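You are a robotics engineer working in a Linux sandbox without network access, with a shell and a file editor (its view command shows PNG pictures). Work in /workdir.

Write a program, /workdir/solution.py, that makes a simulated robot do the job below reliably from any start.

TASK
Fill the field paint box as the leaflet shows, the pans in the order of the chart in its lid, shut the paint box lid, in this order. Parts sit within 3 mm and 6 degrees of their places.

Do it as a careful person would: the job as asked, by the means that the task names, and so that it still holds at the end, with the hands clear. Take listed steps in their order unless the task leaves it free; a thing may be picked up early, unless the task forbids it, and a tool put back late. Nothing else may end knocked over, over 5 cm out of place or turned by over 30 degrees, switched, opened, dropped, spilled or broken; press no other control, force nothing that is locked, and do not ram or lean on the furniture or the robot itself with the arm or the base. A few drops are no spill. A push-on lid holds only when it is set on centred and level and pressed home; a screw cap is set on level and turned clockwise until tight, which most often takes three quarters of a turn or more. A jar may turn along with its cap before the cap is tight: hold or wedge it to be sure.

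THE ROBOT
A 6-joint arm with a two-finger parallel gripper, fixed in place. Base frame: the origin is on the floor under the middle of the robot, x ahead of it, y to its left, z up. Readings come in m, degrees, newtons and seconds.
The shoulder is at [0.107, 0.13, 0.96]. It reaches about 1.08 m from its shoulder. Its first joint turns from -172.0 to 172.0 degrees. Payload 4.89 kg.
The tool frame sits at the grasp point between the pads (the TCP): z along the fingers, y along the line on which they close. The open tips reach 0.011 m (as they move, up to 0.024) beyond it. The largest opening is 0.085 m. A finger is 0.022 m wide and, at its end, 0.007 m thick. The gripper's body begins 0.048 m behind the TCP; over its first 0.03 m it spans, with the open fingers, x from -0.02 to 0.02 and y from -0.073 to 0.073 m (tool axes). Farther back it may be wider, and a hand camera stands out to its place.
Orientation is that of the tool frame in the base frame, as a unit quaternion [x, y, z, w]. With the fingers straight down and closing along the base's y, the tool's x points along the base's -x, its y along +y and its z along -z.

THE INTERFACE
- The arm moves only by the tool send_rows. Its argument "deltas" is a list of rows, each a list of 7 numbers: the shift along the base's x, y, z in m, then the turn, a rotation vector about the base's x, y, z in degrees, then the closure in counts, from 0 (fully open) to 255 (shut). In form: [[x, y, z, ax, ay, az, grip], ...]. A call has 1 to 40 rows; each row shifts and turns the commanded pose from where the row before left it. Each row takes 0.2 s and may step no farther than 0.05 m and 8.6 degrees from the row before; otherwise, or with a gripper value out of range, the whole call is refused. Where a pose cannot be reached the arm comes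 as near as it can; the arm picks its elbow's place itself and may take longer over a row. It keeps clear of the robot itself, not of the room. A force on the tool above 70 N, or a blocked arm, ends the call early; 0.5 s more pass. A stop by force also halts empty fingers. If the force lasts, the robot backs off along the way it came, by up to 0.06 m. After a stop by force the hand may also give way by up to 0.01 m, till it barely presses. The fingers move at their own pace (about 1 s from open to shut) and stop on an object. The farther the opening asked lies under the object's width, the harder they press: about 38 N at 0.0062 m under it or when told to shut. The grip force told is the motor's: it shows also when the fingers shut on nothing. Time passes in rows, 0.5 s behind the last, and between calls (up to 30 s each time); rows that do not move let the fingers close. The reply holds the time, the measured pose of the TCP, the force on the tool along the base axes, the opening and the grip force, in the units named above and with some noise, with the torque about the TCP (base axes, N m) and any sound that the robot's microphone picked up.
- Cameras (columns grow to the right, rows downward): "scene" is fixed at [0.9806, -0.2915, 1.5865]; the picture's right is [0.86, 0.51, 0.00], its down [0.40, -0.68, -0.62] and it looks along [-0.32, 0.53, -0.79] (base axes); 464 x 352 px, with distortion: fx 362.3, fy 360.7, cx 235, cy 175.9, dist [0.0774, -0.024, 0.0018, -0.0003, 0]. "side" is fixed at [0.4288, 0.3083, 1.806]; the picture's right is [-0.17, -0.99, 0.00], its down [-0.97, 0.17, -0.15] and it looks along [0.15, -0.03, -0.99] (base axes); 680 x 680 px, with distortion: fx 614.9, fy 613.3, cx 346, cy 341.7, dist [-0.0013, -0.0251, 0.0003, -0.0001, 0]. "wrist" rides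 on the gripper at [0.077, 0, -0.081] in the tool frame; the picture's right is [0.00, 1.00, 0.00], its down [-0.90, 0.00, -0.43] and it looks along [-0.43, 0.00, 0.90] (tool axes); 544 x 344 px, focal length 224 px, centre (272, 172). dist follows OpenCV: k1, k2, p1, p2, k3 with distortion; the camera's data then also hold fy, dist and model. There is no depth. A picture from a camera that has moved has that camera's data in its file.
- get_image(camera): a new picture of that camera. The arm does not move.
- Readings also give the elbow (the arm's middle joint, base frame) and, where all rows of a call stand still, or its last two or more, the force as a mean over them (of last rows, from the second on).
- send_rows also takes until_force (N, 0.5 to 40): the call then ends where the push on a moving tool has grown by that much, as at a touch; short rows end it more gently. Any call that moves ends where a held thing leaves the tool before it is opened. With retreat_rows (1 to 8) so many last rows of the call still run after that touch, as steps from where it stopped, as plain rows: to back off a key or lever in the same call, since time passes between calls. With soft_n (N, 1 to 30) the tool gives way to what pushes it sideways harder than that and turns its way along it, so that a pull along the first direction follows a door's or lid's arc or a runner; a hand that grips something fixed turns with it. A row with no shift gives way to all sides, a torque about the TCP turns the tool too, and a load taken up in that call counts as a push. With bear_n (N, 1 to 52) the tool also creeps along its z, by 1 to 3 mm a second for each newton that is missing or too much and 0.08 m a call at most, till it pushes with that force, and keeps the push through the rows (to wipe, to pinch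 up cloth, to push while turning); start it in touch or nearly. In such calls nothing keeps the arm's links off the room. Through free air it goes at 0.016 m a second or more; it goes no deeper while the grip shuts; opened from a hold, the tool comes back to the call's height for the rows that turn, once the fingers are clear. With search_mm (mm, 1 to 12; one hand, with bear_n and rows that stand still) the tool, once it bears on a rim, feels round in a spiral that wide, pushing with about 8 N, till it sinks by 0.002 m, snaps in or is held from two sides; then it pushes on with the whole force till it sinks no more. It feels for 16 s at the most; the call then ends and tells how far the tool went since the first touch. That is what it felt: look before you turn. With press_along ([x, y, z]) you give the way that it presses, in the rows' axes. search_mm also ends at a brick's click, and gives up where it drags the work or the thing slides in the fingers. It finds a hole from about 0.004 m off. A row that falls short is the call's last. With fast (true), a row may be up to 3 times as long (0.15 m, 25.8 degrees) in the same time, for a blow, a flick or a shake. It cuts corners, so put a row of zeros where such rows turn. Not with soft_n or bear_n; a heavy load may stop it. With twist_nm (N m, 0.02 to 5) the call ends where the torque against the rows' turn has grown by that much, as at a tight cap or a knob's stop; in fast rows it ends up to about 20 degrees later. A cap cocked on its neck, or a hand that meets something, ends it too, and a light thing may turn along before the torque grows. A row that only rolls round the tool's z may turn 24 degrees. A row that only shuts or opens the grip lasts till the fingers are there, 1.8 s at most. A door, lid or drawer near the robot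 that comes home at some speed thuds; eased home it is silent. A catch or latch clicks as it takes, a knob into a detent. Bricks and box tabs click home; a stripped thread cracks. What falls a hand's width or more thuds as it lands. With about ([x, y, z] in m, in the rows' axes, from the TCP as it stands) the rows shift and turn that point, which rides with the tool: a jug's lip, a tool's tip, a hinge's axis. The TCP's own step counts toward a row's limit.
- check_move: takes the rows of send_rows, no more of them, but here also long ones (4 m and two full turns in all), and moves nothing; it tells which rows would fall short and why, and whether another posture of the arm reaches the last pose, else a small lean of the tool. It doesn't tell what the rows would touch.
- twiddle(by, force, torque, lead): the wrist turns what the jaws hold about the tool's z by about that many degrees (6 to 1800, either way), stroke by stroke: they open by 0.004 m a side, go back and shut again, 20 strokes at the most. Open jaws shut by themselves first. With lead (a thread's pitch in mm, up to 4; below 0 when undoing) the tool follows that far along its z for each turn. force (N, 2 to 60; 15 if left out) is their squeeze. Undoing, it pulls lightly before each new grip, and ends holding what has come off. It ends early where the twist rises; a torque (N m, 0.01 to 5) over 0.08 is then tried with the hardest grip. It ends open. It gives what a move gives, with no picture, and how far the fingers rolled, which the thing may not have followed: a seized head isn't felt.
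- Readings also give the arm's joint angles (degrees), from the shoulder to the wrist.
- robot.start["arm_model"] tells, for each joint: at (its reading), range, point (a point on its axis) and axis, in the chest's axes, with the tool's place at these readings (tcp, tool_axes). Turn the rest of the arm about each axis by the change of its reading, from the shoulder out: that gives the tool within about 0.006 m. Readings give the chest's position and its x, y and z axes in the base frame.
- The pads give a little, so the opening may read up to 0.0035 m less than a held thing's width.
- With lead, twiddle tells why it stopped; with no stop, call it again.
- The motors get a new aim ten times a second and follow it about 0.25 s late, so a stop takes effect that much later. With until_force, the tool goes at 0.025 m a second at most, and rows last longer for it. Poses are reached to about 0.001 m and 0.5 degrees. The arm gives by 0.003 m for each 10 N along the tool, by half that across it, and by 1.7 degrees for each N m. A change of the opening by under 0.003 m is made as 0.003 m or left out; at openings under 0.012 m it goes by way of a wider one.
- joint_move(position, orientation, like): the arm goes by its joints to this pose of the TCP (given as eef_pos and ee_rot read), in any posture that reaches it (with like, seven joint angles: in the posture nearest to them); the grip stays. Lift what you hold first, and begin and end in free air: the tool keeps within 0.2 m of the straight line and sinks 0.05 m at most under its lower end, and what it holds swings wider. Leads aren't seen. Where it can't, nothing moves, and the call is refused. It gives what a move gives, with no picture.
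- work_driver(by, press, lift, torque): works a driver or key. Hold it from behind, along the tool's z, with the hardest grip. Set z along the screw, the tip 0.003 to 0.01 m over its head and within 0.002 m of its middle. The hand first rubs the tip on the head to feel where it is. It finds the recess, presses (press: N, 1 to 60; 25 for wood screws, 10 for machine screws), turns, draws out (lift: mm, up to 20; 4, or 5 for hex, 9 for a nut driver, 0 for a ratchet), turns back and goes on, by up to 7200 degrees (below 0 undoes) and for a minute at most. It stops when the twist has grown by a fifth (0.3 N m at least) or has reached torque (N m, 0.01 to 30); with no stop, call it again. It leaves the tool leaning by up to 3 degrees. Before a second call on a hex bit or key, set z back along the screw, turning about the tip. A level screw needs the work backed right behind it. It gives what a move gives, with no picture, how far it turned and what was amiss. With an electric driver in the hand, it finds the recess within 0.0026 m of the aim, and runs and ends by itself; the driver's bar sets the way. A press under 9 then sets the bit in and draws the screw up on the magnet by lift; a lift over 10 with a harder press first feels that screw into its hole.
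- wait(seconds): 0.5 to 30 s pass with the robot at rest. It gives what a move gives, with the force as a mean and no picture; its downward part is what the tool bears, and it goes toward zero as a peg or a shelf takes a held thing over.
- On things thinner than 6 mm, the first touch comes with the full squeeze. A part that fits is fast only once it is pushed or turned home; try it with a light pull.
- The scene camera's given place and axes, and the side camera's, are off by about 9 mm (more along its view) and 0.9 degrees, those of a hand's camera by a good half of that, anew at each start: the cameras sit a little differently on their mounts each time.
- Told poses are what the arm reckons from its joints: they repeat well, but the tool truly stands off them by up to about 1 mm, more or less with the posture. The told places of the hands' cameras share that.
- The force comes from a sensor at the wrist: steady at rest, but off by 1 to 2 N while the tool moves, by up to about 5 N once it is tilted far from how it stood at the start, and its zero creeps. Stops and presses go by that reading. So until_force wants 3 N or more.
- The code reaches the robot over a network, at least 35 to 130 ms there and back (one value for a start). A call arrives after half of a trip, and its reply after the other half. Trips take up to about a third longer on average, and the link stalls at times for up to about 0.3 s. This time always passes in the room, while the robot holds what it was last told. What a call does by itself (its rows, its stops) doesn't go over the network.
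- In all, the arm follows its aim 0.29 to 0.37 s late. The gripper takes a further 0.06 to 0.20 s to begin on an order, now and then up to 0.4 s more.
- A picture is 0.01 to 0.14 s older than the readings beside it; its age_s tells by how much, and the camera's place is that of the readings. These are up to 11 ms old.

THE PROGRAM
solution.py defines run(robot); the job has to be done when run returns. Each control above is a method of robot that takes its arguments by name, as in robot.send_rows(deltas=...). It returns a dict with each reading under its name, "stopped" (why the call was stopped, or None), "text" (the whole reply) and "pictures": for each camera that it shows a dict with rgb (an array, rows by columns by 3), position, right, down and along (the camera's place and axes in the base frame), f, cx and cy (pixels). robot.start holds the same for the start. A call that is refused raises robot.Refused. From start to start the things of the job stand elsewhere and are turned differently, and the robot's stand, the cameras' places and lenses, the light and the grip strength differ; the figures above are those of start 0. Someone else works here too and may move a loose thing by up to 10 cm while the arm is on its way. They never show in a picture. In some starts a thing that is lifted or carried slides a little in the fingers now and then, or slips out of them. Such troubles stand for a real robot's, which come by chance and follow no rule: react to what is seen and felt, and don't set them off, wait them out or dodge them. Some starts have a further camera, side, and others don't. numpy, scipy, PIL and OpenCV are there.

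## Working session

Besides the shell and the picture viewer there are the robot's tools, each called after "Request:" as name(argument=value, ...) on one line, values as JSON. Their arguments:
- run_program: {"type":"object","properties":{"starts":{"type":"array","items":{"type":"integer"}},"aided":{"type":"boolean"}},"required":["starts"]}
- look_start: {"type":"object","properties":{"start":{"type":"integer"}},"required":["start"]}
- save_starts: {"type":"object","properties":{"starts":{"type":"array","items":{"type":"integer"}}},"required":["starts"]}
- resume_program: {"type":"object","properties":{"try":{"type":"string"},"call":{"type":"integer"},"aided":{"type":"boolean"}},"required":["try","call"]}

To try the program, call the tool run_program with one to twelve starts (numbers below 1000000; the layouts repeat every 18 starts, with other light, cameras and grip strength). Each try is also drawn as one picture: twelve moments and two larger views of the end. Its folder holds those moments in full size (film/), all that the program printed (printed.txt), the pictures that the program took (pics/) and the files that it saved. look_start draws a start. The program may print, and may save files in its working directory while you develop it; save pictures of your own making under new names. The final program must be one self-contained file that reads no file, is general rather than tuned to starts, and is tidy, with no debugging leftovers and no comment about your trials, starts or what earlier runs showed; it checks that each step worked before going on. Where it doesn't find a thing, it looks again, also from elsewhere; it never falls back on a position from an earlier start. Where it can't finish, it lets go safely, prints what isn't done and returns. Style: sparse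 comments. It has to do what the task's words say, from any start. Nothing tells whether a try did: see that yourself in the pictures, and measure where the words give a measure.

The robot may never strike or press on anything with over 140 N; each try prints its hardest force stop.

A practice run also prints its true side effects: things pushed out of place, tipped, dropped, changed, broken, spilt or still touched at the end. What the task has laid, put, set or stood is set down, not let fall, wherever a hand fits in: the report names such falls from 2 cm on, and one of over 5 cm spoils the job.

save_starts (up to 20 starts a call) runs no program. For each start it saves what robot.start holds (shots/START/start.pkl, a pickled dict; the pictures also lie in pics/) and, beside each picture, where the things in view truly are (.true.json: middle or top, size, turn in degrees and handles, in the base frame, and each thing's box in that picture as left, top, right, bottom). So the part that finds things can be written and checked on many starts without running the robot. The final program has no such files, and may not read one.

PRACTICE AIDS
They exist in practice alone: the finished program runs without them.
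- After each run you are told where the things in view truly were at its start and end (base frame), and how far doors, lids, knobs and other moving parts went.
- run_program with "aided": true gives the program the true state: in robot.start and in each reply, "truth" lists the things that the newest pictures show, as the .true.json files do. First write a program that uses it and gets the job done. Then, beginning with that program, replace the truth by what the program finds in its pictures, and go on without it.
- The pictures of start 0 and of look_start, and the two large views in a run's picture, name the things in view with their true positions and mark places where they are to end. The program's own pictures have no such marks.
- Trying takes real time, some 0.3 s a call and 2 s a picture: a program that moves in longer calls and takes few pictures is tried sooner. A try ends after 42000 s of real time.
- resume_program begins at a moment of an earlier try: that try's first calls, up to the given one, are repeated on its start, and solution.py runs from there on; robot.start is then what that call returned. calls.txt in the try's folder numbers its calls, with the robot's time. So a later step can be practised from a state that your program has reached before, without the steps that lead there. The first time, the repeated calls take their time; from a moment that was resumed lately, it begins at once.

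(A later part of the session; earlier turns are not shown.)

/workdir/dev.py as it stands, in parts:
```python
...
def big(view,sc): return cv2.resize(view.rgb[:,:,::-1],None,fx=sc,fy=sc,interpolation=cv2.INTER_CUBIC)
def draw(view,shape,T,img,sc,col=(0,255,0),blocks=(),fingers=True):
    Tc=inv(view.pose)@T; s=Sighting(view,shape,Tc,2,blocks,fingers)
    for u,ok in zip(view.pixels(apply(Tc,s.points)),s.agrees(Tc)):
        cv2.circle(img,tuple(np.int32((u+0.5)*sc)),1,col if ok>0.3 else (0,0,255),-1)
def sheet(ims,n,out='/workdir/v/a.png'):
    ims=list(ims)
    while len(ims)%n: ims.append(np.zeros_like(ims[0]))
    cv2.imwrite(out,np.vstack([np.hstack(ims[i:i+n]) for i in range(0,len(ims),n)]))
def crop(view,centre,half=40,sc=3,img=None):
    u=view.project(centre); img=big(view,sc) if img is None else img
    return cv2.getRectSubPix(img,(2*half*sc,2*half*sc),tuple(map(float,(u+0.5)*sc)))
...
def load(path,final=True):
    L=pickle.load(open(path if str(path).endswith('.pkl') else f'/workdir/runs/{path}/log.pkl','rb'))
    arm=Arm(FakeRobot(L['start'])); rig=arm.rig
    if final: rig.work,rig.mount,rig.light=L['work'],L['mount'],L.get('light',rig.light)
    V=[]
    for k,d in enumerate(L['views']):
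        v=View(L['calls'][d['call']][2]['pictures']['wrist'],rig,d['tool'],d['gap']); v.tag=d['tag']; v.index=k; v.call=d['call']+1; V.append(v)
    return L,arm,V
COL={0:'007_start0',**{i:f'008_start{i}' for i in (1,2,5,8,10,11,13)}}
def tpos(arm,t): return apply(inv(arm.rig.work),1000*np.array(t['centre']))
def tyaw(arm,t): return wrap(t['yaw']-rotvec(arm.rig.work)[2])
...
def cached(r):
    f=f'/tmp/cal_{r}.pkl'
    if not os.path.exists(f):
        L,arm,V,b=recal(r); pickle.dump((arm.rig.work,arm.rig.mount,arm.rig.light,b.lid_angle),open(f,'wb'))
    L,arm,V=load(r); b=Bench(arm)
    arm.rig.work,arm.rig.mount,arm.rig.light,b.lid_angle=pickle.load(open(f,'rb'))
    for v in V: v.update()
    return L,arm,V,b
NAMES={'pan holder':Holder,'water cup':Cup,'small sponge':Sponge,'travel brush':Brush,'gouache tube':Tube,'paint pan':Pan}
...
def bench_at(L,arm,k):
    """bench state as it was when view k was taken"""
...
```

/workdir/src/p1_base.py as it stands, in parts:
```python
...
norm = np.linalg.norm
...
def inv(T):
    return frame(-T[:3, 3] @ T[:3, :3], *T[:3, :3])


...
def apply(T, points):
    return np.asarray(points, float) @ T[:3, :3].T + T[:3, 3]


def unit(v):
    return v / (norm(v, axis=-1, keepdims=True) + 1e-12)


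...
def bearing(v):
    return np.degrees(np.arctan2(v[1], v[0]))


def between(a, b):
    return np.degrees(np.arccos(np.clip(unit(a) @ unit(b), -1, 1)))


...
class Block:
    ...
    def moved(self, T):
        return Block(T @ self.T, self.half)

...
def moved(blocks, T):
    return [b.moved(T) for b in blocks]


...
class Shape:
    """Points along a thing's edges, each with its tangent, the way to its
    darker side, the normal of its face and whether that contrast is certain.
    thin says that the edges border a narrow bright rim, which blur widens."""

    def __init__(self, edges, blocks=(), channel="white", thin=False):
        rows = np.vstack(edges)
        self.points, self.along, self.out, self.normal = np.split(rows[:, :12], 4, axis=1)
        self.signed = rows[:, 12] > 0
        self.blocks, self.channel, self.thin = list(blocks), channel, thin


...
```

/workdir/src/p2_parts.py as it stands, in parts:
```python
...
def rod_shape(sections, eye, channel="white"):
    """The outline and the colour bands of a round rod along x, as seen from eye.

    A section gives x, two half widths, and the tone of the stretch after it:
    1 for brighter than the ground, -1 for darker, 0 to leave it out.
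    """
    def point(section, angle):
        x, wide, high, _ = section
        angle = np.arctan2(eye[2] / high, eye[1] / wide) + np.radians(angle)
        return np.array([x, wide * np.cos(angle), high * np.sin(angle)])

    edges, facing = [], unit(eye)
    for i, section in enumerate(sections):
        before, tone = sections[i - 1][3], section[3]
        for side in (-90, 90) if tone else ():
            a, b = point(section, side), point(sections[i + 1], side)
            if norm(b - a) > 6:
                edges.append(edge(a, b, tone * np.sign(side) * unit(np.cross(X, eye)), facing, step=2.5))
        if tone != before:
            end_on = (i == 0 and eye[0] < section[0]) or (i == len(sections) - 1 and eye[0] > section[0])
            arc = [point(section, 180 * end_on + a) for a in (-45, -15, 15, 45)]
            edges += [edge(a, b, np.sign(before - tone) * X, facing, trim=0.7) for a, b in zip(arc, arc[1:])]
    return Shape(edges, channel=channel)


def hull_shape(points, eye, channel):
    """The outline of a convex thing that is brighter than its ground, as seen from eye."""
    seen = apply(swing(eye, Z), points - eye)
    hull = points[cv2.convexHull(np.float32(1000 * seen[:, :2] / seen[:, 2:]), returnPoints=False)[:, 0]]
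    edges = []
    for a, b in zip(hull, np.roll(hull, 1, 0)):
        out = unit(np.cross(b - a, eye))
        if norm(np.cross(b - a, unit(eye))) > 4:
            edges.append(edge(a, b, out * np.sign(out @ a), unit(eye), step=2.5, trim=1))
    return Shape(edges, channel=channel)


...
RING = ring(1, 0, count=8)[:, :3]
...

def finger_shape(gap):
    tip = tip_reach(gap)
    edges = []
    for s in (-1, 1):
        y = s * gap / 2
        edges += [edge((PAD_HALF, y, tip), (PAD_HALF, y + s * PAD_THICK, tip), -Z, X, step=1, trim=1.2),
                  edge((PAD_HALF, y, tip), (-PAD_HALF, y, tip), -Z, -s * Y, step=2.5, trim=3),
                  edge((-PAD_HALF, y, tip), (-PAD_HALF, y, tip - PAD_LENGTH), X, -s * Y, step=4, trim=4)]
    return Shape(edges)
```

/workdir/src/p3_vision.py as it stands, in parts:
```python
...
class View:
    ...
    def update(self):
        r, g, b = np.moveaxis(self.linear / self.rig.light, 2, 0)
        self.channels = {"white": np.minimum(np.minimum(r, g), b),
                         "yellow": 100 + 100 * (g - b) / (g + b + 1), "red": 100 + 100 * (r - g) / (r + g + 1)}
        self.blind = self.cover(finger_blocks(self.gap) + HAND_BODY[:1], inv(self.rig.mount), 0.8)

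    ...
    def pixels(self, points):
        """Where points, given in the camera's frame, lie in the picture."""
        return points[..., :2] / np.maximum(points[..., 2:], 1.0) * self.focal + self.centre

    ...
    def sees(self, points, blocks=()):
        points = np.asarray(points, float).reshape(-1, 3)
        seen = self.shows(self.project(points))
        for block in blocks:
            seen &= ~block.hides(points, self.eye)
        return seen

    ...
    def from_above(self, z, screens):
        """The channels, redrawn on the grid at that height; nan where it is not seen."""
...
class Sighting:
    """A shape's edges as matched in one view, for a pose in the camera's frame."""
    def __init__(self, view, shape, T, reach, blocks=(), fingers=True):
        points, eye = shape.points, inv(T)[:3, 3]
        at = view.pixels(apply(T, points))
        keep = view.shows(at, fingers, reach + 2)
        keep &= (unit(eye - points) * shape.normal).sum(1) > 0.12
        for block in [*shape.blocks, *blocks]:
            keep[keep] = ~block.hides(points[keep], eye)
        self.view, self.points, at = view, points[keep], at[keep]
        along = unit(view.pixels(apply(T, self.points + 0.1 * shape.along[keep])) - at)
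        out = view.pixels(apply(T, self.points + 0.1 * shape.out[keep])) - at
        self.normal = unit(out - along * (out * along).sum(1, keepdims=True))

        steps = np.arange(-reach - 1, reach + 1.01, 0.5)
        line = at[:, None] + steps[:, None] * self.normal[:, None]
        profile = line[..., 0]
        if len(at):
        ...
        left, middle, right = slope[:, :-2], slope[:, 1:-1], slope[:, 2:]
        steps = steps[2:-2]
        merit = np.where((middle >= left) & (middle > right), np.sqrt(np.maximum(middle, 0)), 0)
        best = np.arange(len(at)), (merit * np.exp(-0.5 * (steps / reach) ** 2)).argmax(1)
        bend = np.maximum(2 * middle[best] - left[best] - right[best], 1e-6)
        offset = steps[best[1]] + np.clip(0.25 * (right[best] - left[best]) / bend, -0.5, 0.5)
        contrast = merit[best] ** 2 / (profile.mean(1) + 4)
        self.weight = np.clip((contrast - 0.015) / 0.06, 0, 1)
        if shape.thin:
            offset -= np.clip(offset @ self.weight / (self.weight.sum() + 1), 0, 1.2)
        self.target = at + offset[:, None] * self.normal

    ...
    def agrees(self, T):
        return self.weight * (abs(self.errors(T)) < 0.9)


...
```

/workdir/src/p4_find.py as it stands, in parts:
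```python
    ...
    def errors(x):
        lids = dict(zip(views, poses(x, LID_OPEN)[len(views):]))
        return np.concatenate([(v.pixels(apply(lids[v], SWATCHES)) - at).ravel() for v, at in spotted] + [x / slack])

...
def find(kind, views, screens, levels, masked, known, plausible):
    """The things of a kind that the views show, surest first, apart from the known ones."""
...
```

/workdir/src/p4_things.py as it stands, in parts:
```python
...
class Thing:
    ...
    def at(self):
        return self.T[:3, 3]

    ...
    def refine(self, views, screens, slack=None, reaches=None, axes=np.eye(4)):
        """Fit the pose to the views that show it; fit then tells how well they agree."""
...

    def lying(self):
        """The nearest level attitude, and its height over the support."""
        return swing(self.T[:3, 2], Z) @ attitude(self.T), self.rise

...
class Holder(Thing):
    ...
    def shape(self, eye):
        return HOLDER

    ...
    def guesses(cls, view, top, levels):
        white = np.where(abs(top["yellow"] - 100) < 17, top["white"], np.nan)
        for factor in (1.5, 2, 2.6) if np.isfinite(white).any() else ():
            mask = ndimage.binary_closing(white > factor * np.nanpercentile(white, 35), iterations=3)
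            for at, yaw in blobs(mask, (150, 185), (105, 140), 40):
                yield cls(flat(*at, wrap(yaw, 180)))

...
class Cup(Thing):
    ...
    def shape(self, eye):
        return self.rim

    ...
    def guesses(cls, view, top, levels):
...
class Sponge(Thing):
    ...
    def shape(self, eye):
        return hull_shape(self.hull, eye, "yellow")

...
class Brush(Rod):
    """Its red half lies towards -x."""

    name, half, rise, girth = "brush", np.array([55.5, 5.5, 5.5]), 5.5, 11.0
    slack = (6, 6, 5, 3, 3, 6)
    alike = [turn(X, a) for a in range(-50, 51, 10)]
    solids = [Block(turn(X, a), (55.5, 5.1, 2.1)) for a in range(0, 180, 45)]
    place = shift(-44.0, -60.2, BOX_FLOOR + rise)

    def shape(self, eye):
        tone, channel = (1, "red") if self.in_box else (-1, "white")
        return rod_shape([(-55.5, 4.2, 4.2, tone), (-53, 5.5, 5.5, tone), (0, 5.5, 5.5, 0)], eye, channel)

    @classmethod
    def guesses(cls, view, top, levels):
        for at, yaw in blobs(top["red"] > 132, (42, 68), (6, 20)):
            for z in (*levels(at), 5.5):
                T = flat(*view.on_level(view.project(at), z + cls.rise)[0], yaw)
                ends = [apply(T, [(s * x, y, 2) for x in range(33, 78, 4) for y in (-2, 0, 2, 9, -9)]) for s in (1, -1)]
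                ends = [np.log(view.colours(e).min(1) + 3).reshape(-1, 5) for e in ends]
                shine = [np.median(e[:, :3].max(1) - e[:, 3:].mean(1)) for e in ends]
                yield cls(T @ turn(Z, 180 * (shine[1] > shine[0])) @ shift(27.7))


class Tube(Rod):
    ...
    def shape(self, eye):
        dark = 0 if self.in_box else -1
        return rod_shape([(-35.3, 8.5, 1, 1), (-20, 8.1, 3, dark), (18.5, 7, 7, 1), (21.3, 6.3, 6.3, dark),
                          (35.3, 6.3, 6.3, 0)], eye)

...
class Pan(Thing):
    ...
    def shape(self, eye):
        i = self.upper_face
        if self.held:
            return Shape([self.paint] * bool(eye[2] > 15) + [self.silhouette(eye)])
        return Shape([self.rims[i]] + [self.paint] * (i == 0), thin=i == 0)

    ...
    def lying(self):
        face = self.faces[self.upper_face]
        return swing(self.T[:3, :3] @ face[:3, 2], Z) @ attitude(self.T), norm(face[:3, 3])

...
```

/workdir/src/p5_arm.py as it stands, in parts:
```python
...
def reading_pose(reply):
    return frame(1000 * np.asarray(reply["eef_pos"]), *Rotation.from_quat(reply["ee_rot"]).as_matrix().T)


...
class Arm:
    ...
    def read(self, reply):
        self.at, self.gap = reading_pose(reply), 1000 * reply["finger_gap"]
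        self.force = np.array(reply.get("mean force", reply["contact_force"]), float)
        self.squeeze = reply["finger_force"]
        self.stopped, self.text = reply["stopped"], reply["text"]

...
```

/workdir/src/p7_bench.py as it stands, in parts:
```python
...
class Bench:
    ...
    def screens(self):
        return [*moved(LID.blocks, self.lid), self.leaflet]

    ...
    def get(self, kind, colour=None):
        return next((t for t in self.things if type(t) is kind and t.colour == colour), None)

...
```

```bash
cd /workdir && grep -v "track\|gripped" runs/011_start0/log.txt | awk '/== water cup/{f=1} f' | cut -c1-150 | awk 'NR<=36 || /brush/{g=(NR>36)} (NR<=36)||g' ; echo; grep "down\|verify\|TROUBLE" runs/011_start0/log.txt | head -34 | cut -c1-110; tail -8 runs/011_start3/log.txt | cut -c1-150
```

```text
c490 v132 == water cup None (None [-200.0 26.0 9.0] 0.81 True 0.00)
c490 v132 plan 0.00 52 False
c492 v133 pregrasp 0.75 [-0.0 0.3 0.0] -0.00
c496 v134 held 0.65 [-2.4 0.2 1.9] [-0.0 -5.6 -0.0] 36.10 17.40
c497 v134 drop 0.60 0.30
c499 v135 held 0.91 [0.8 -0.0 0.0] [-0.2 2.4 -0.0] 36.10 17.00
c499 v135 drop 0.60 0.30
c502 v135 down True [-0.7 0.2 -0.2] [0.1 0.1 1.4] 11.00
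c506 v136 verify 0.84 [-2.3 -0.6 0.2] (2.36 0.81)
c510 v138 == sponge None (None [359.8 124.2 4.8] 0.77 False 16.03)
c510 v138 plan 15.44 50.00 [290.0 -10.0 8.5]
c513 v139 pregrasp 0.66 [1.6 -0.2 0.0] 0.56
c522 v139 TROUBLE the grip did not hold
c528 v141 == sponge None None
c556 v155 == sponge None None
c605 v179 == sponge None (None [360.8 123.1 3.9] 0.70 False 15.06)
c605 v179 plan 16.09 50.00 [290.0 -10.0 8.5]
c607 v180 pregrasp 0.53 [1.1 -0.6 0.0] 2.21
c616 v180 TROUBLE the grip did not hold
c622 v182 == sponge None None
c650 v196 == sponge None None
c678 v210 == sponge None None
c706 v224 == sponge None None
c734 v238 == sponge None None
c762 v252 == sponge None None
c762 v252 GIVEUP the sponge is not in its place
c766 v254 == brush None (None [234.9 150.8 8.9] 0.92 False 1.29)
c766 v254 plan 1.29 27.00 False
c768 v255 pregrasp 0.75 [-1.4 -1.1 -0.0] -0.61
c772 v256 held 0.42 [0.7 -0.2 1.0] [0.0 -1.8 0.3] 11.70 18.90
c773 v256 drop 7.00 0.30
c775 v257 held 0.63 [0.5 -0.2 0.2] [0.0 -0.2 0.8] 11.70 18.90
c775 v257 drop 7.00 0.30
c783 v257 down True [-0.1 0.1 0.0] [0.2 0.5 0.4] 4.60
c787 v258 verify 0.41 [-1.6 -1.4 0.1] (2.08 0.35)
c791 v260 == brush None None
c807 v268 == brush None (None [-45.9 -65.9 18.0] 0.75 False 8.88)
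c807 v268 plan 3.13 27.00 False
c809 v269 pregrasp 0.90 [-1.2 1.5 0.0] 2.12
c818 v269 TROUBLE the grip did not hold
c824 v271 == brush None None
c834 v276 == brush None None
c844 v281 == brush None (None [-44.0 -63.0 9.2] 0.76 False 2.36)
c848 v283 == paint tube None (None [216.2 74.7 5.0] 0.79 False 6.20)
c848 v283 plan 4.66 30.00 False
c850 v284 pregrasp 0.67 [0.1 -0.2 -0.0] 0.23
c854 v285 held 0.53 [0.6 -0.1 -3.6] [0.1 0.5 0.2] 15.20 18.70
c855 v285 drop 10.00 0.30
c857 v286 held 0.65 [1.0 0.0 -2.4] [0.0 -1.7 0.0] 15.20 19.00
c857 v286 drop 11.50 -0.70
c864 v286 down True [-0.5 -0.1 0.5] [0.3 -0.0 0.4] 0.10
c868 v287 verify 0.83 [0.4 -0.9 -0.1] (1.03 1.59)

c53 v21 down False [0.0 0.3 0.1] [0.4 0.1 3.6] 11.30
c57 v22 verify 0.95 [1.2 0.0 3.4] (3.63 2.24)
c74 v27 down True [0.5 0.2 1.7] [-0.4 0.2 0.1] 11.30
c78 v28 verify 0.97 [-0.4 0.1 -0.1] (0.39 0.28)
c94 v33 down True [0.1 -0.2 0.6] [0.2 -0.1 0.2] 4.10
c98 v34 verify 1.00 [-0.3 -0.4 0.5] (0.72 1.24)
c119 v39 down True [0.2 -0.3 0.3] [-0.3 0.2 0.0] 1.70
c123 v40 verify 1.00 [-0.4 0.4 0.4] (0.69 1.48)
c148 v45 down True [-0.6 -0.1 0.2] [0.3 -0.1 0.3] 2.30
c152 v46 verify 1.00 [-0.2 0.0 0.4] (0.47 1.37)
c158 v49 TROUBLE it is not where it was
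c185 v56 down True [-0.6 0.4 2.5] [0.4 0.3 0.8] 4.10
c205 v61 down True [0.0 -0.2 -0.6] [0.3 -0.1 0.3] 2.30
c209 v62 verify 0.98 [0.8 0.2 0.2] (0.82 2.09)
c229 v67 down True [-0.2 -0.6 0.6] [0.6 0.4 -0.2] 2.30
c233 v68 verify 1.00 [-0.2 -0.1 0.7] (0.74 1.55)
c256 v73 down True [0.8 -0.2 0.8] [0.1 0.3 0.7] 4.10
c260 v74 verify 0.98 [0.6 0.6 0.4] (0.97 1.83)
c283 v79 down False [0.2 -0.6 -6.7] [0.7 0.3 9.6] 4.10
c308 v84 down True [0.4 0.2 0.2] [-0.2 -0.6 -0.5] 4.10
c326 v89 down True [-0.6 -0.4 1.1] [0.1 0.2 0.5] 4.10
c330 v90 verify 1.00 [-1.3 0.0 0.4] (1.38 1.57)
c346 v95 down True [0.1 -0.3 -0.2] [-0.1 -0.1 0.3] 2.30
c350 v96 verify 0.99 [-1.2 -0.2 0.2] (1.24 1.89)
c370 v101 down True [-0.3 -0.4 0.2] [0.5 0.1 0.5] 2.70
c388 v106 down True [-0.0 0.5 0.2] [0.1 -0.2 0.0] 2.30
c392 v107 verify 0.99 [0.8 -0.2 0.7] (1.06 1.95)
c413 v112 down True [-0.4 0.2 0.6] [-0.6 -0.1 0.3] 4.10
c436 v117 down True [0.0 -0.0 0.3] [-0.6 0.3 -0.1] 2.30
c440 v118 verify 1.00 [-0.9 0.5 0.5] (1.12 1.43)
c462 v123 down True [0.4 0.0 -0.2] [0.6 0.0 -0.0] 1.70
c466 v124 verify 1.00 [1.2 0.6 0.2] (1.39 2.15)
c482 v129 down True [-0.1 -0.3 1.7] [-0.6 0.1 0.9] 4.10
c486 v130 verify 0.97 [0.8 0.3 0.4] (0.99 1.80)
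c106 v37 pregrasp 0.90 [-0.1 0.2 0.0] -0.23
c109 v37 gripped 20.00 17.70 [1.6 1.3 -1.6] [0.2 0.2 -0.9]
c110 v38 held 0.96 [1.4 -0.2 -2.6] [0.4 -0.6 0.1] 20.00 17.70
c111 v38 drop 0.60 0.30
c111 v38 TROUBLE there is no way to carry it
c113 v39 held 0.85 [0.2 0.0 -0.0] [-0.1 -0.3 0.2] 20.00 18.60
c113 v39 drop 0.60 0.30
c113 v39 GIVEUP there is no way to carry it
```

View /workdir/runs/011_start0/film.png

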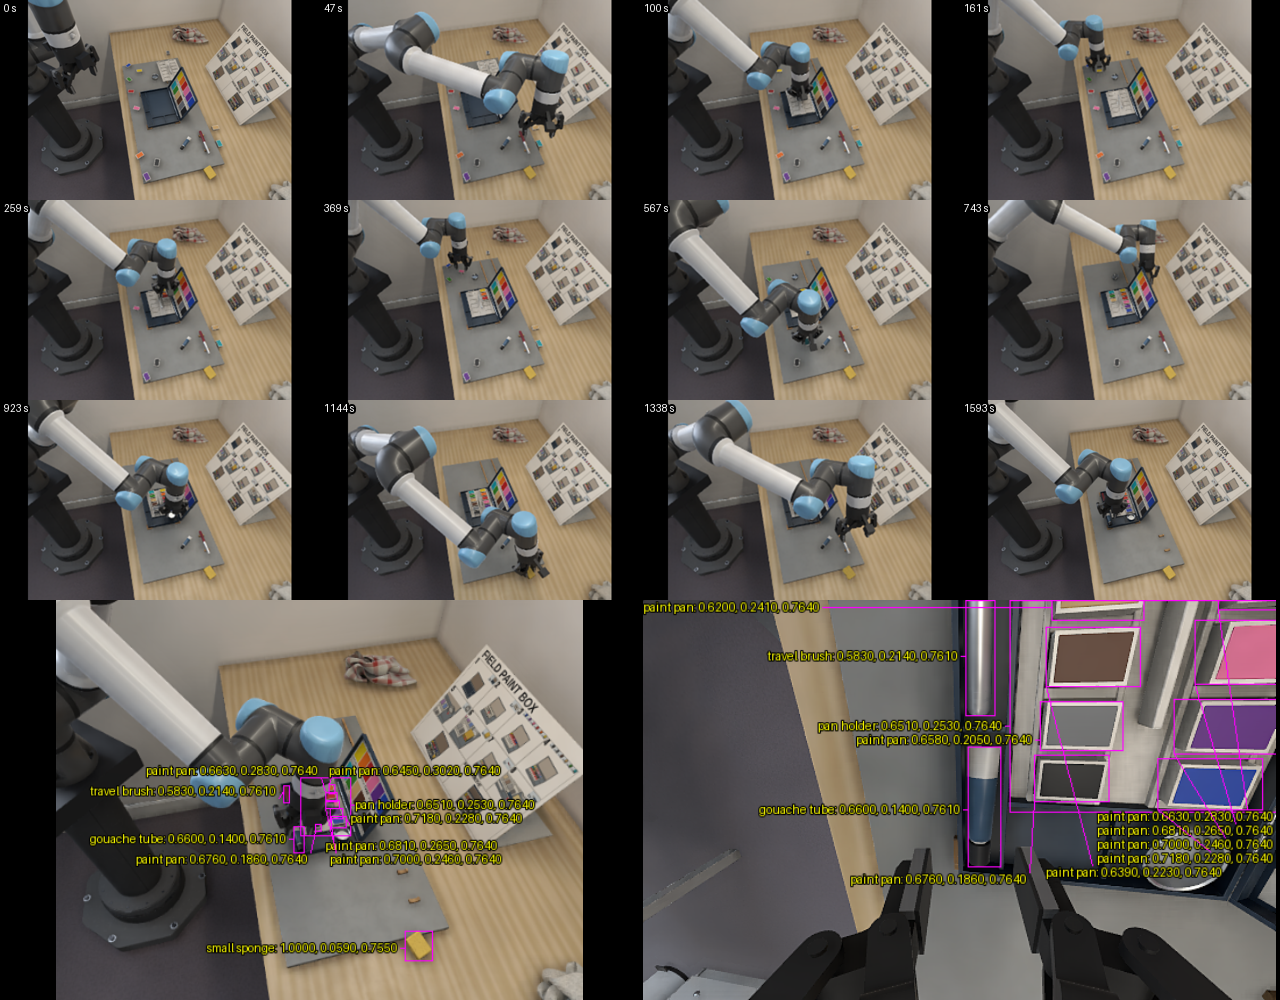

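```bash
cd /workdir && cat >> dev.py <<'E'
def calls(L,arm,a,b):
    for c in range(a,b+1):
        n,kw,r=L['calls'][c-1]
        if n!='send_rows': print(c,n); continue
        P=inv(arm.rig.work)@reading_pose(r); d=np.array(kw['deltas'])
        print(c,len(d),'d',(inv(arm.rig.work)[:3,:3]@d[:,:3].sum(0)*1000).round(1),'g',int(d[-1,6]),'p',P[:3,3].round(1),'F',np.round(r.get('mean force',r['contact_force']),1),'gap',round(r['finger_gap']*1000,1),r['finger_force'],r['stopped'] or '',r['text'][r['text'].find('sound'):][:40] if 'sound' in r['text'] else '')
E
cat > t1.py <<'E'
from dev import *
L,arm,V=load('011_start0')
calls(L,arm,50,55); calls(L,arm,278,285); calls(L,arm,516,523)
print(L['calls'][52][2]['text'][:400])
E
python t1.py; grep "^c4[0-9] \|^c5[0-9] \|^c27[0-9] \|^c28[0-9] " runs/011_start0/log.txt | cut -c1-140
```

```text
50 5 d [-0.   0.2 -0. ] g 255 p [-22.5  12.1  50.5] F [-0.7  0.1 -0.3] gap 4.0 34.4  
51 5 d [-0.1 -0.   0.1] g 255 p [-22.8  11.8  51.3] F [-0.2 -0.3 -0.6] gap 4.0 34.7  
52 5 d [0. 0. 0.] g 255 p [-22.8  11.8  51.3] F [-0.2 -0.4 -0.6] gap 4.0 34.3  
53 17 d [ -0.1   0.1 -13.9] g 255 p [-22.7  12.1  40.6] F [-0.2 -0.1 -0.5] gap 4.0 34.4 stopped in row 13: the force on the tool changed by as much as was asked; the commanded pose now lies on the row's line, as far along as the tool got 
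54 3 d [0. 0. 0.] g 230 p [-22.8  12.2  40.8] F [-0.3 -0.2  0.1] gap 7.9 0.2  
55 6 d [-0.4 -0.1 26.4] g 230 p [-22.9  12.1  67.3] F [-0.1 -0.   0.1] gap 7.9 0.1  
278 5 d [0. 0. 0.] g 174 p [260.5  45.6  37.2] F [ 0.4 -1.   5.6] gap 29.9 17.5  
279 5 d [-0.1 -0.  -0.5] g 174 p [260.5  45.7  37.1] F [-0.6 -0.7  7.3] gap 29.9 16.8  
280 5 d [0. 0. 0.] g 174 p [260.5  45.7  37.1] F [-0.6 -0.4  7.5] gap 29.9 17.6  
281 5 d [0. 0. 0.] g 174 p [260.5  45.7  37.1] F [ 0.1 -0.4  7.3] gap 29.9 17.0  
282 5 d [0. 0. 0.] g 174 p [260.5  45.7  37.1] F [ 0.2 -0.4  7.4] gap 29.9 17.0  
283 11 d [ 0.   0.  -6.6] g 174 p [260.8  45.6  37. ] F [ 0.4 -1.   0.7] gap 29.9 17.4 stopped in row 6: the force on the tool changed by as much as was asked; the commanded pose now lies on the row's line, as far along as the tool got 
284 3 d [0. 0. 0.] g 153 p [260.7  45.2  36.9] F [ 0.4 -0.9  0.4] gap 34.1 0.1  
285 5 d [-0.7 -0.3 20.4] g 153 p [259.3  44.7  57.1] F [-0.  -0.8 -0.6] gap 34.1 0.0  
516 5 d [-0.1  0.2 -0.3] g 105 p [358.2 118.6  40.1] F [ 1.1 -0.1 -0.1] gap 50.4 0.1  
517 5 d [-0.1  0.2 -0.3] g 105 p [358.4 118.8  39.4] F [0.9 0.2 0.3] gap 50.4 0.0  
518 5 d [-0.1  0.2 -0.2] g 105 p [358.4 118.8  39.6] F [1.  0.5 0.3] gap 50.4 0.0  
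519 5 d [-0.1  0.2 -0.3] g 105 p [357.7 118.9  38.5] F [1.4 0.4 0.2] gap 50.4 0.1  
520 8 d [ -0.4   1.4 -15. ] g 105 p [357.  120.5  23.7] F [0.9 0.6 0.5] gap 50.4 0.1  
521 3 d [0. 0. 0.] g 171 p [358.  120.4  24. ] F [0.9 0.4 0.8] gap 28.4 1.9 stopped in row 3: the held thing left the tool; the commanded pose is now the measured one 
522 3 d [0. 0. 0.] g 105 p [357.9 120.5  24.1] F [0.9 0.2 0.3] gap 49.9 0.0  
523 3 d [0. 0. 0.] g 105 p [357.9 120.5  24.1] F [0.9 0.2 0.3] gap 49.9 0.0  
time: 103.0
eef_pos: [0.6521, 0.2528, 0.7921]
ee_rot: [0.922, -0.387, 0.008, 0.003]
contact_force: [-0.2, -0.1, -0.5]
ft_torque: [0.01, -0.02, 0.0]
finger_gap: 0.004
finger_force: 34.4
joint angles: [11.4, 35.5, 0.0, 98.6, 134.6, 90.9, -123.0]
elbow: [0.3001, 0.056, 1.3058]
joints allow a turn about the tool's z of: [290.0, -50.0]
chest position: [-0.0, 0.0002, 0.9601]
chest axes: [[1.0, 0.0, 0.0]
c40 v19 pregrasp 0.99 [0.2 0.2 -0.0] -0.04
c44 v19 gripped 4.00 34.10 [0.1 -0.1 0.6] [-0.5 0.5 0.3]
c45 v20 held 0.89 [0.1 0.2 -0.0] [-0.0 -0.1 0.5] 4.00 34.10
c46 v20 drop 0.30 0.30
c48 v21 held 0.89 [0.0 0.0 0.0] [0.0 -0.0 -0.1] 4.00 34.30
c48 v21 track box [0.7 -0.2 0.2 0.0 0.0 -0.0] 0.86 0.99 (110 70)
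c48 v21 drop 0.30 0.30
c53 v21 down False [0.0 0.3 0.1] [0.4 0.1 3.6] 11.30
c57 v22 track box [-0.2 0.0 0.1 0.0 0.0 0.0] 0.74 0.97 (178 75)
c57 v22 track holder [0.5 0.0 3.5 -0.0 -0.0 -0.4] 0.73 360
c57 v22 verify 0.95 [1.2 0.0 3.4] (3.63 2.24)
c271 v77 gripped 29.90 17.10 [0.3 -0.9 -0.2] [-0.5 -0.7 0.4]
c272 v78 held 0.75 [0.5 0.1 -1.3] [0.2 -0.4 0.2] 29.90 17.10
c273 v78 drop 0.60 0.30
c275 v79 held 0.88 [-0.1 0.0 0.0] [-0.2 -1.2 0.6] 29.90 17.30
c275 v79 drop 0.60 0.30
c283 v79 down False [0.2 -0.6 -6.7] [0.7 0.3 9.6] 4.10
c289 v81 == paint pan 6 (6 [262.9 51.8 6.0] 0.99 True 0.00)
c289 v81 plan 0.00 36.00 [200.0 -10.0 6.0]
```

```bash
cd /workdir && cat > t1.py <<'E'
from dev import *
L,arm,V=load('011_start0')
b=bench_at(L,arm,79); print([(t.name[-4:],t.at.round(1),round(bearing(t.T[:3,0])),round(t.fit,2)) for t in b.things if type(t) in (Tube,Brush,Sponge)])
p=np.array([359,122,5.]); ims=[]
for k in (137,138,139,140,141,178,179,181): ims.append(crop(V[k],p,52,2))
for k in (79,): ims+= [cv2.resize(V[k].rgb[:,:,::-1],(208,208))]
ims+=[crop(V[k],np.array([-44,-61,9.]),104,1) for k in (257,258,259)]
sheet(ims,6)
for ks in ((137,138),(140,141),(181,182)):
    b=bench_at(L,arm,ks[1]); vs=[V[k] for k in ks]; sc=b.screens()
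    for v in vs:
        res=[]
        for t in Sponge.guesses(v,v.from_above(6,sc),b.levels):
            f1=t.refine([v],sc).fit; t.refine(vs,sc); res.append((round(t.fit,2),round(f1,2),t.at.round(1),round(between(t.T[:3,2],Z))))
        print(v.index,len(res),sorted(res,key=lambda r:-r[0])[:2])
E
python t1.py
```

```text
[('onge', array([362.2, 124.1,   1.8]), -74, np.float32(0.8)), ('rush', array([234.5, 150.1,  10.8]), 0, np.float32(0.92)), ('tube', array([-111.1,  -29.4,   11.3]), 90, np.float32(0.73))]
137 20 [(np.float32(0.77), np.float32(0.56), array([359.8, 124.2,   4.8]), 16), (np.float32(0.74), np.float32(0.6), array([360.1, 124.2,   4.4]), 16)]
138 2 [(np.float32(0.55), np.float32(0.29), array([360.5, 124.3,   3.5]), 15), (np.float32(0.37), np.float32(0.42), array([353.2, 121.2,  -3.1]), 20)]
140 2 [(np.float32(0.48), np.float32(0.45), array([360.4, 123. ,   6.4]), 17), (np.float32(0.33), np.float32(0.41), array([356.6, 117.8,   3. ]), 10)]
141 2 [(np.float32(0.48), np.float32(0.51), array([359.8, 123.2,   1.8]), 12), (np.float32(0.32), np.float32(0.46), array([366.3, 128.8,  -1.2]), 20)]
181 2 [(np.float32(0.61), np.float32(0.23), array([359.9, 121.3,   3.8]), 14), (np.float32(0.39), np.float32(0.45), array([349. , 119.3,  -7.7]), 47)]
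182 2 [(np.float32(0.52), np.float32(0.52), array([358.4, 122.3,   1. ]), 14), (np.float32(0.33), np.float32(0.47), array([364.8, 128.1,  -1.8]), 20)]
```

View /workdir/v/a.png

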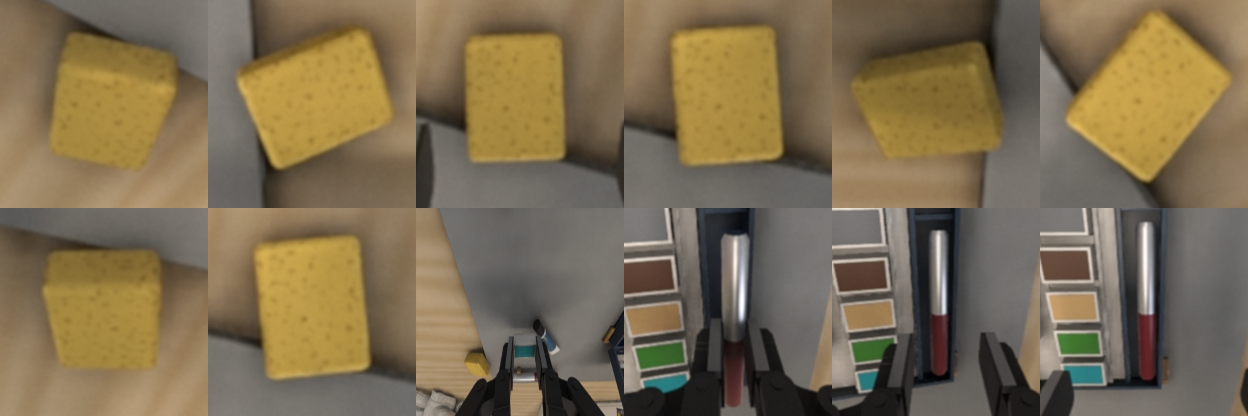

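```bash
cd /workdir && cat >> dev.py <<'E'
def overlay(v,t,half=45,sc=3,blocks=()):
    img=big(v,sc); draw(v,t.shape(apply(inv(t.T),v.eye)),t.T,img,sc,blocks=moved(blocks,inv(t.T)),fingers=not t.held); return crop(v,t.at,half,sc,img)
E
cat > t1.py <<'E'
from dev import *
L,arm,V=load('011_start0')
ims=[]
b=bench_at(L,arm,139); t=b.get(Sponge); t.refine([V[k] for k in (137,138,139)],()); print(t.at,t.fit)
ims+=[overlay(V[k],t,50) for k in (137,138,139)]
for k in (137,139):
    s=Sighting(V[k],t.shape(apply(inv(t.T),V[k].eye)),inv(V[k].pose)@t.T,3); print(np.round(s.weight[::3],1),np.round(-s.errors(inv(V[k].pose)@t.T)[::3],1))
b=bench_at(L,arm,133); t=b.get(Cup); ims+=[overlay(V[k],t,50) for k in (131,)]
b=bench_at(L,arm,137); t=b.get(Cup); ims+=[overlay(V[k],t,50) for k in (136,)]
b=bench_at(L,arm,284); t=b.get(Tube); ims+=[overlay(V[k],t,75,2) for k in (282,283,284)]
b=bench_at(L,arm,255); t=b.get(Brush); ims+=[overlay(V[k],t,100,3)[::2,::2] for k in (254,255)]
sheet(ims,5)
E
python t1.py
```

```text
[360.56 124.36   4.24] 0.62427837
[0.9 1.  1.  0.9 0.8 0.9 0.9 1.  0.9 0.8 0.9 0.9 0.9 1.  0.9 0.9 1.  0.8 0.8 1.  1.  1. ] [-0.2 -0.4 -0.6  0.   0.2  0.5  0.4 -0.4 -0.1  0.2 -0.4  0.4  0.4  0.   0.1  0.  -0.3  1.2  2.3  3.   1.5  0.8]
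[0.7 0.9 1.  1.  0.9 1.  1.  1.  1.  1.  1.  1.  1.  0.8 0.9 1.  1.  1.  1. ] [ 0.8  1.6  1.4  1.1  0.7  1.6  1.8  1.6  1.5  0.9 -0.1  2.1  1.1  0.8  0.6 -0.1 -0.1 -0.4  0.2]
```

View /workdir/v/a.png

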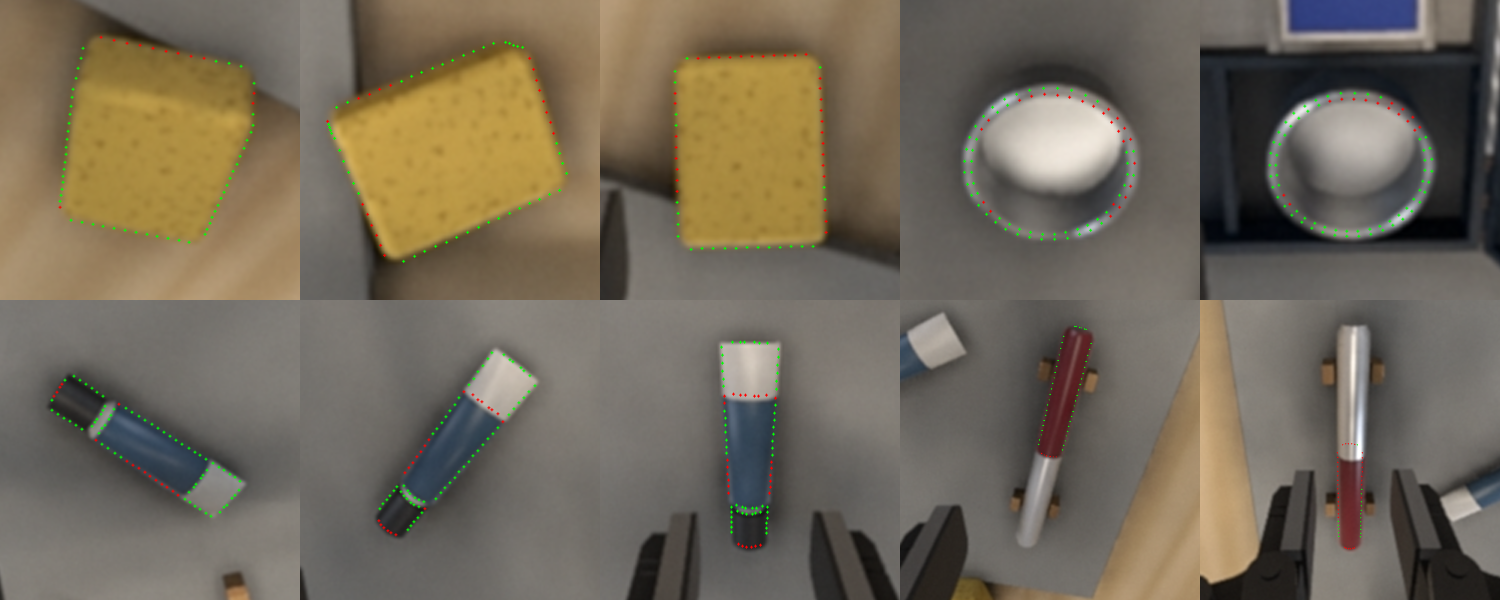

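```bash
cd /workdir && cat > t_fit.py <<'E'
from dev import *
from scipy.optimize import minimize
data={Tube:[],Brush:[],Sponge:[]}
for i,r in COL.items():
    L,arm,V,b=cached(r)
    for j,u in enumerate(L['things']):
        k=NAMES[u['name']]
        if k in data:
            p=tpos(arm,u); vs=[v for v in V if v.tag==f'close{j}']
            vs+=sorted([v for v in V if v not in vs and v.tag!='cal' and v.sees(p+45*RING,b.screens()).all()],key=lambda v:norm(v.eye-p))[:3]
            f=find(k,vs[:4],b.screens(),b.levels,(),(),lambda t:True)
            f=[t for t in f if norm(t.at-p)<12]
            if f: data[k].append((i,f[0],vs,p,u,b.screens(),tyaw(arm,u)))
            else: print('miss',i,k.name)
print([d[0][4]['size'] for d in data.values()])
for k,d in data.items():
    print(k.name,[(i,(t.at-p).round(1).tolist(),round(float(t.fit),2)) for i,t,vs,p,u,s,y in d])
# residuals along rods
for k in (Tube,Brush):
    R=[]
    for i,t,vs,p,u,s,y in data[k]:
        for v in vs[:4]:
            if norm(v.eye-t.at)>230: continue
            eye=apply(inv(t.T),v.eye); sh=t.shape(eye); Tc=inv(v.pose)@t.T; S=Sighting(v,sh,Tc,3)
            for q,n,e,w in zip(S.points,S.normal,-S.errors(Tc),S.weight):
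                if w<.5: continue
                dx=(v.pixels(apply(Tc,q+X))-v.pixels(apply(Tc,q)))@n; rad=unit(q*(0,1,1)); dr=(v.pixels(apply(Tc,q+rad))-v.pixels(apply(Tc,q)))@n
                R.append((q[0],abs(dx)>abs(dr) and abs(q[0]-round(q[0]*10)/10)<1e-6 and any(abs(q[0]-x)<1e-6 for x in(-35.3,-20,18.5,21.3,35.3,-55.5,0)),e/dx if abs(dx)>.1 else 0,e/dr if abs(dr)>.1 else 0))
    R=np.array(R); ends=R[R[:,1]>0]; sides=R[R[:,1]==0]
    print(k.name,'bands',[(x,round(np.median(ends[ends[:,0].round(1)==x,2]),2),round(np.std(ends[ends[:,0].round(1)==x,2]),2)) for x in np.unique(ends[:,0].round(1))])
    print('  radius',[(x,round(float(np.median(sides[abs(sides[:,0]-x)<2.5,3])),2)) for x in range(-52,36,5) if (abs(sides[:,0]-x)<2.5).sum()>5])
E
python t_fit.py 2>&1 | sed 's/np.float64//g'
```

```text
miss 0 sponge
miss 2 sponge
miss 5 sponge
miss 8 sponge
miss 13 sponge
[[0.071, 0.017, 0.014], [0.11, 0.011, 0.011], [0.034, 0.044, 0.017]]
paint tube [(0, [0.7, 0.4, 0.3], 0.79), (1, [-1.4, -0.1, -0.2], 0.94), (2, [-0.2, -0.1, 0.2], 0.85), (5, [-0.5, -0.5, 0.7], 0.86), (8, [0.1, -0.5, 0.2], 0.76), (10, [0.2, 0.5, 1.1], 0.84), (11, [0.0, 0.6, -0.6], 0.74), (13, [-1.1, 0.6, 0.0], 0.79)]
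brush [(0, [1.2, 0.1, 0.6], 0.93), (1, [-1.1, 0.1, -0.4], 0.89), (2, [-2.5, -0.3, 0.5], 0.82), (5, [-1.6, -0.1, 0.2], 0.89), (8, [-2.6, -0.9, 1.4], 0.74), (10, [-0.3, 1.1, 1.0], 0.91), (11, [-0.3, 0.4, 0.4], 0.88), (13, [-0.8, -0.2, -0.2], 0.85)]
sponge [(1, [-0.3, -0.2, 0.2], 0.9), (10, [0.2, 0.6, 1.8], 0.78), (11, [0.4, 0.5, 0.1], 0.83)]
paint tube bands [((-35.3), (0.01), (0.31)), ((-20.0), (0.2), (0.62)), ((18.5), (-0.14), (0.46)), ((21.3), (-0.43), (0.65)), ((35.3), (0.37), (0.31))]
  radius [(-32, 0.17), (-27, 0.17), (-22, 0.23), (-17, 0.06), (-12, 0.05), (-7, -0.03), (-2, -0.19), (3, -0.32), (8, -0.38), (13, -0.47), (18, -0.66), (23, 0.04), (28, -0.01), (33, 0.07)]
brush bands [((-55.5), (0.17), (0.79)), ((0.0), (-0.09), (0.75))]
  radius [(-52, 0.13), (-47, 0.11), (-42, -0.01), (-37, -0.03), (-32, -0.05), (-27, -0.1), (-22, -0.03), (-17, -0.01), (-12, 0.02), (-7, 0.02), (-2, -0.0)]
```

```bash
cd /workdir && python - <<'E'
s=open('src/p1_base.py').read()
s=s.replace('''    thin says that the edges border a narrow bright rim, which blur widens."""

    def __init__(self, edges, blocks=(), channel="white", thin=False):''','''    swells says that blur widens the bright side; play is the misfit allowed, in pixels."""

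    def __init__(self, edges, blocks=(), channel="white", swells=False, play=0.9):''')
s=s.replace("self.blocks, self.channel, self.thin = list(blocks), channel, thin","self.blocks, self.channel, self.swells, self.play = list(blocks), channel, swells, play")
open('src/p1_base.py','w').write(s)
s=open('src/p2_parts.py').read()
s=s.replace('''def hull_shape(points, eye, channel):
    """The outline of a convex''','''def hull_edges(points, eye, signed=True):
    """The outline of a convex''')
s=s.replace('''unit(eye), step=2.5, trim=1))
    return Shape(edges, channel=channel)''','''unit(eye), signed, 2.5, 1))
    return np.vstack(edges)''')
s=s.replace("    return Shape(edges, channel=channel)","    return Shape(edges, channel=channel, play=1.1)")
a=s.index('\n\ndef finger_shape'); s=s[:a]
open('src/p2_parts.py','w').write(s)
s=open('src/p3_vision.py').read()
s=s.replace("if shape.thin:","if shape.swells:").replace("self.view, self.points, at = view, points[keep], at[keep]","self.view, self.play, self.points, at = view, shape.play, points[keep], at[keep]").replace("abs(self.errors(T)) < 0.9","abs(self.errors(T)) < self.play")
s=s.replace('''{"white": np.minimum(np.minimum(r, g), b),''','''{"white": np.minimum(np.minimum(r, g), b), "warm": r,''')
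open('src/p3_vision.py','w').write(s)
s=open('src/p4_things.py').read()
s=s.replace("thin=","swells=")
s=s.replace('''return hull_shape(self.hull, eye, "yellow")''','''return Shape([hull_edges(self.hull, eye)], channel="yellow", swells=True, play=1.5)''')
a=s.index("            return Shape([self.paint] * bool"); b=s.index("    def lying(self):\n        face")
s=s[:a]+'''            # In the hand's shadow, the rim round the paint is too faint.
            rows = hull_edges(self.hull, eye, signed=False)
            return Shape([self.paint, rows[rows[:, 2] < self.half[2] - 0.1]] if eye[2] > 15 else [rows])
        return Shape([self.rims[i]] + [self.paint] * (i == 0), swells=i == 0)

'''+s[b:]
s=s.replace('''        tone, channel = (1, "red") if self.in_box else (-1, "white")
        return rod_shape([(-55.5, 4.2, 4.2, tone), (-53, 5.5, 5.5, tone), (0, 5.5, 5.5, 0)], eye, channel)''','''        red, channel = (1, "warm") if self.in_box else (-1, "white")
        return rod_shape([(-55.2, 4.2, 4.2, red), (-53, 5.5, 5.5, red), (0, 5.5, 5.5, 2), (53, 5.5, 5.5, 2),
                          (55.2, 4.2, 4.2, 0)], eye, channel)''')
s=s.replace("[(-35.3, 8.5, 1, 1), (-20, 8.1, 3, dark), (18.5, 7, 7, 1), (21.3, 6.3, 6.3, dark),\n                          (35.3,","[(-35.3, 8.7, 1, 1), (-19.8, 8.2, 3, dark), (18.4, 6.4, 6.4, 1), (21, 6.3, 6.3, dark),\n                          (35.6,")
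s=s.replace("    slack = (6, 6, 5, 3, 3, 6)\n","    slack, sure = (6, 6, 5, 3, 3, 6), 0.55\n")
open('src/p4_things.py','w').write(s)
E
sed -i 's/(-35.3,-20,18.5,21.3,35.3,-55.5,0)/(-35.3,-19.8,18.4,21,35.6,-55.2,0,55.2)/; s/range(-52,36,5)/range(-52,56,8)/' t_fit.py; python t_fit.py 2>&1 | sed 's/np.float64//g'
```

```text
miss 0 sponge
miss 2 sponge
miss 5 sponge
miss 8 sponge
miss 13 sponge
[[0.071, 0.017, 0.014], [0.11, 0.011, 0.011], [0.034, 0.044, 0.017]]
paint tube [(0, [0.6, 0.4, 0.3], 0.91), (1, [-1.5, -0.0, -0.2], 0.96), (2, [-0.1, -0.1, 0.4], 0.95), (5, [-0.5, -0.6, 0.5], 0.91), (8, [0.2, -0.5, 0.1], 0.92), (10, [0.2, 0.6, 1.1], 0.93), (11, [0.1, 0.5, -0.3], 0.87), (13, [-1.1, 0.6, 0.0], 0.86)]
brush [(0, [1.1, 0.0, 0.5], 0.89), (1, [-1.2, 0.2, -1.0], 0.74), (2, [-0.4, -0.1, -0.1], 0.86), (5, [-1.6, 0.1, -0.3], 0.86), (8, [-0.2, -0.5, -0.0], 0.78), (10, [-0.5, 0.9, 1.1], 0.84), (11, [-0.4, 0.5, 0.1], 0.91), (13, [-1.0, -0.1, -0.0], 0.86)]
sponge [(1, [-0.3, -0.2, 0.2], 1.0), (10, [0.1, 0.6, 1.7], 0.93), (11, [0.2, 0.5, 0.1], 0.99)]
paint tube bands [((-35.3), (-0.03), (0.35)), ((-19.8), (0.09), (0.57)), ((18.4), (-0.04), (0.36)), ((21.0), (-0.16), (0.66)), ((35.6), (0.03), (0.3))]
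  radius [(-36, -0.0), (-28, 0.03), (-20, 0.13), (-12, 0.07), (-4, 0.06), (4, -0.01), (12, -0.02), (20, 0.07), (28, -0.02), (36, 0.08)]
brush bands [((-55.2), (0.04), (0.28)), ((0.0), (0.03), (0.28)), ((55.2), (-0.12), (0.65))]
  radius [(-52, 0.2), (-44, -0.03), (-36, -0.05), (-28, -0.1), (-20, -0.01), (-12, 0.03), (-4, 0.03), (4, 0.23), (12, 0.27), (20, 0.3), (28, 0.19), (36, 0.1), (44, 0.09), (52, -0.09)]
```

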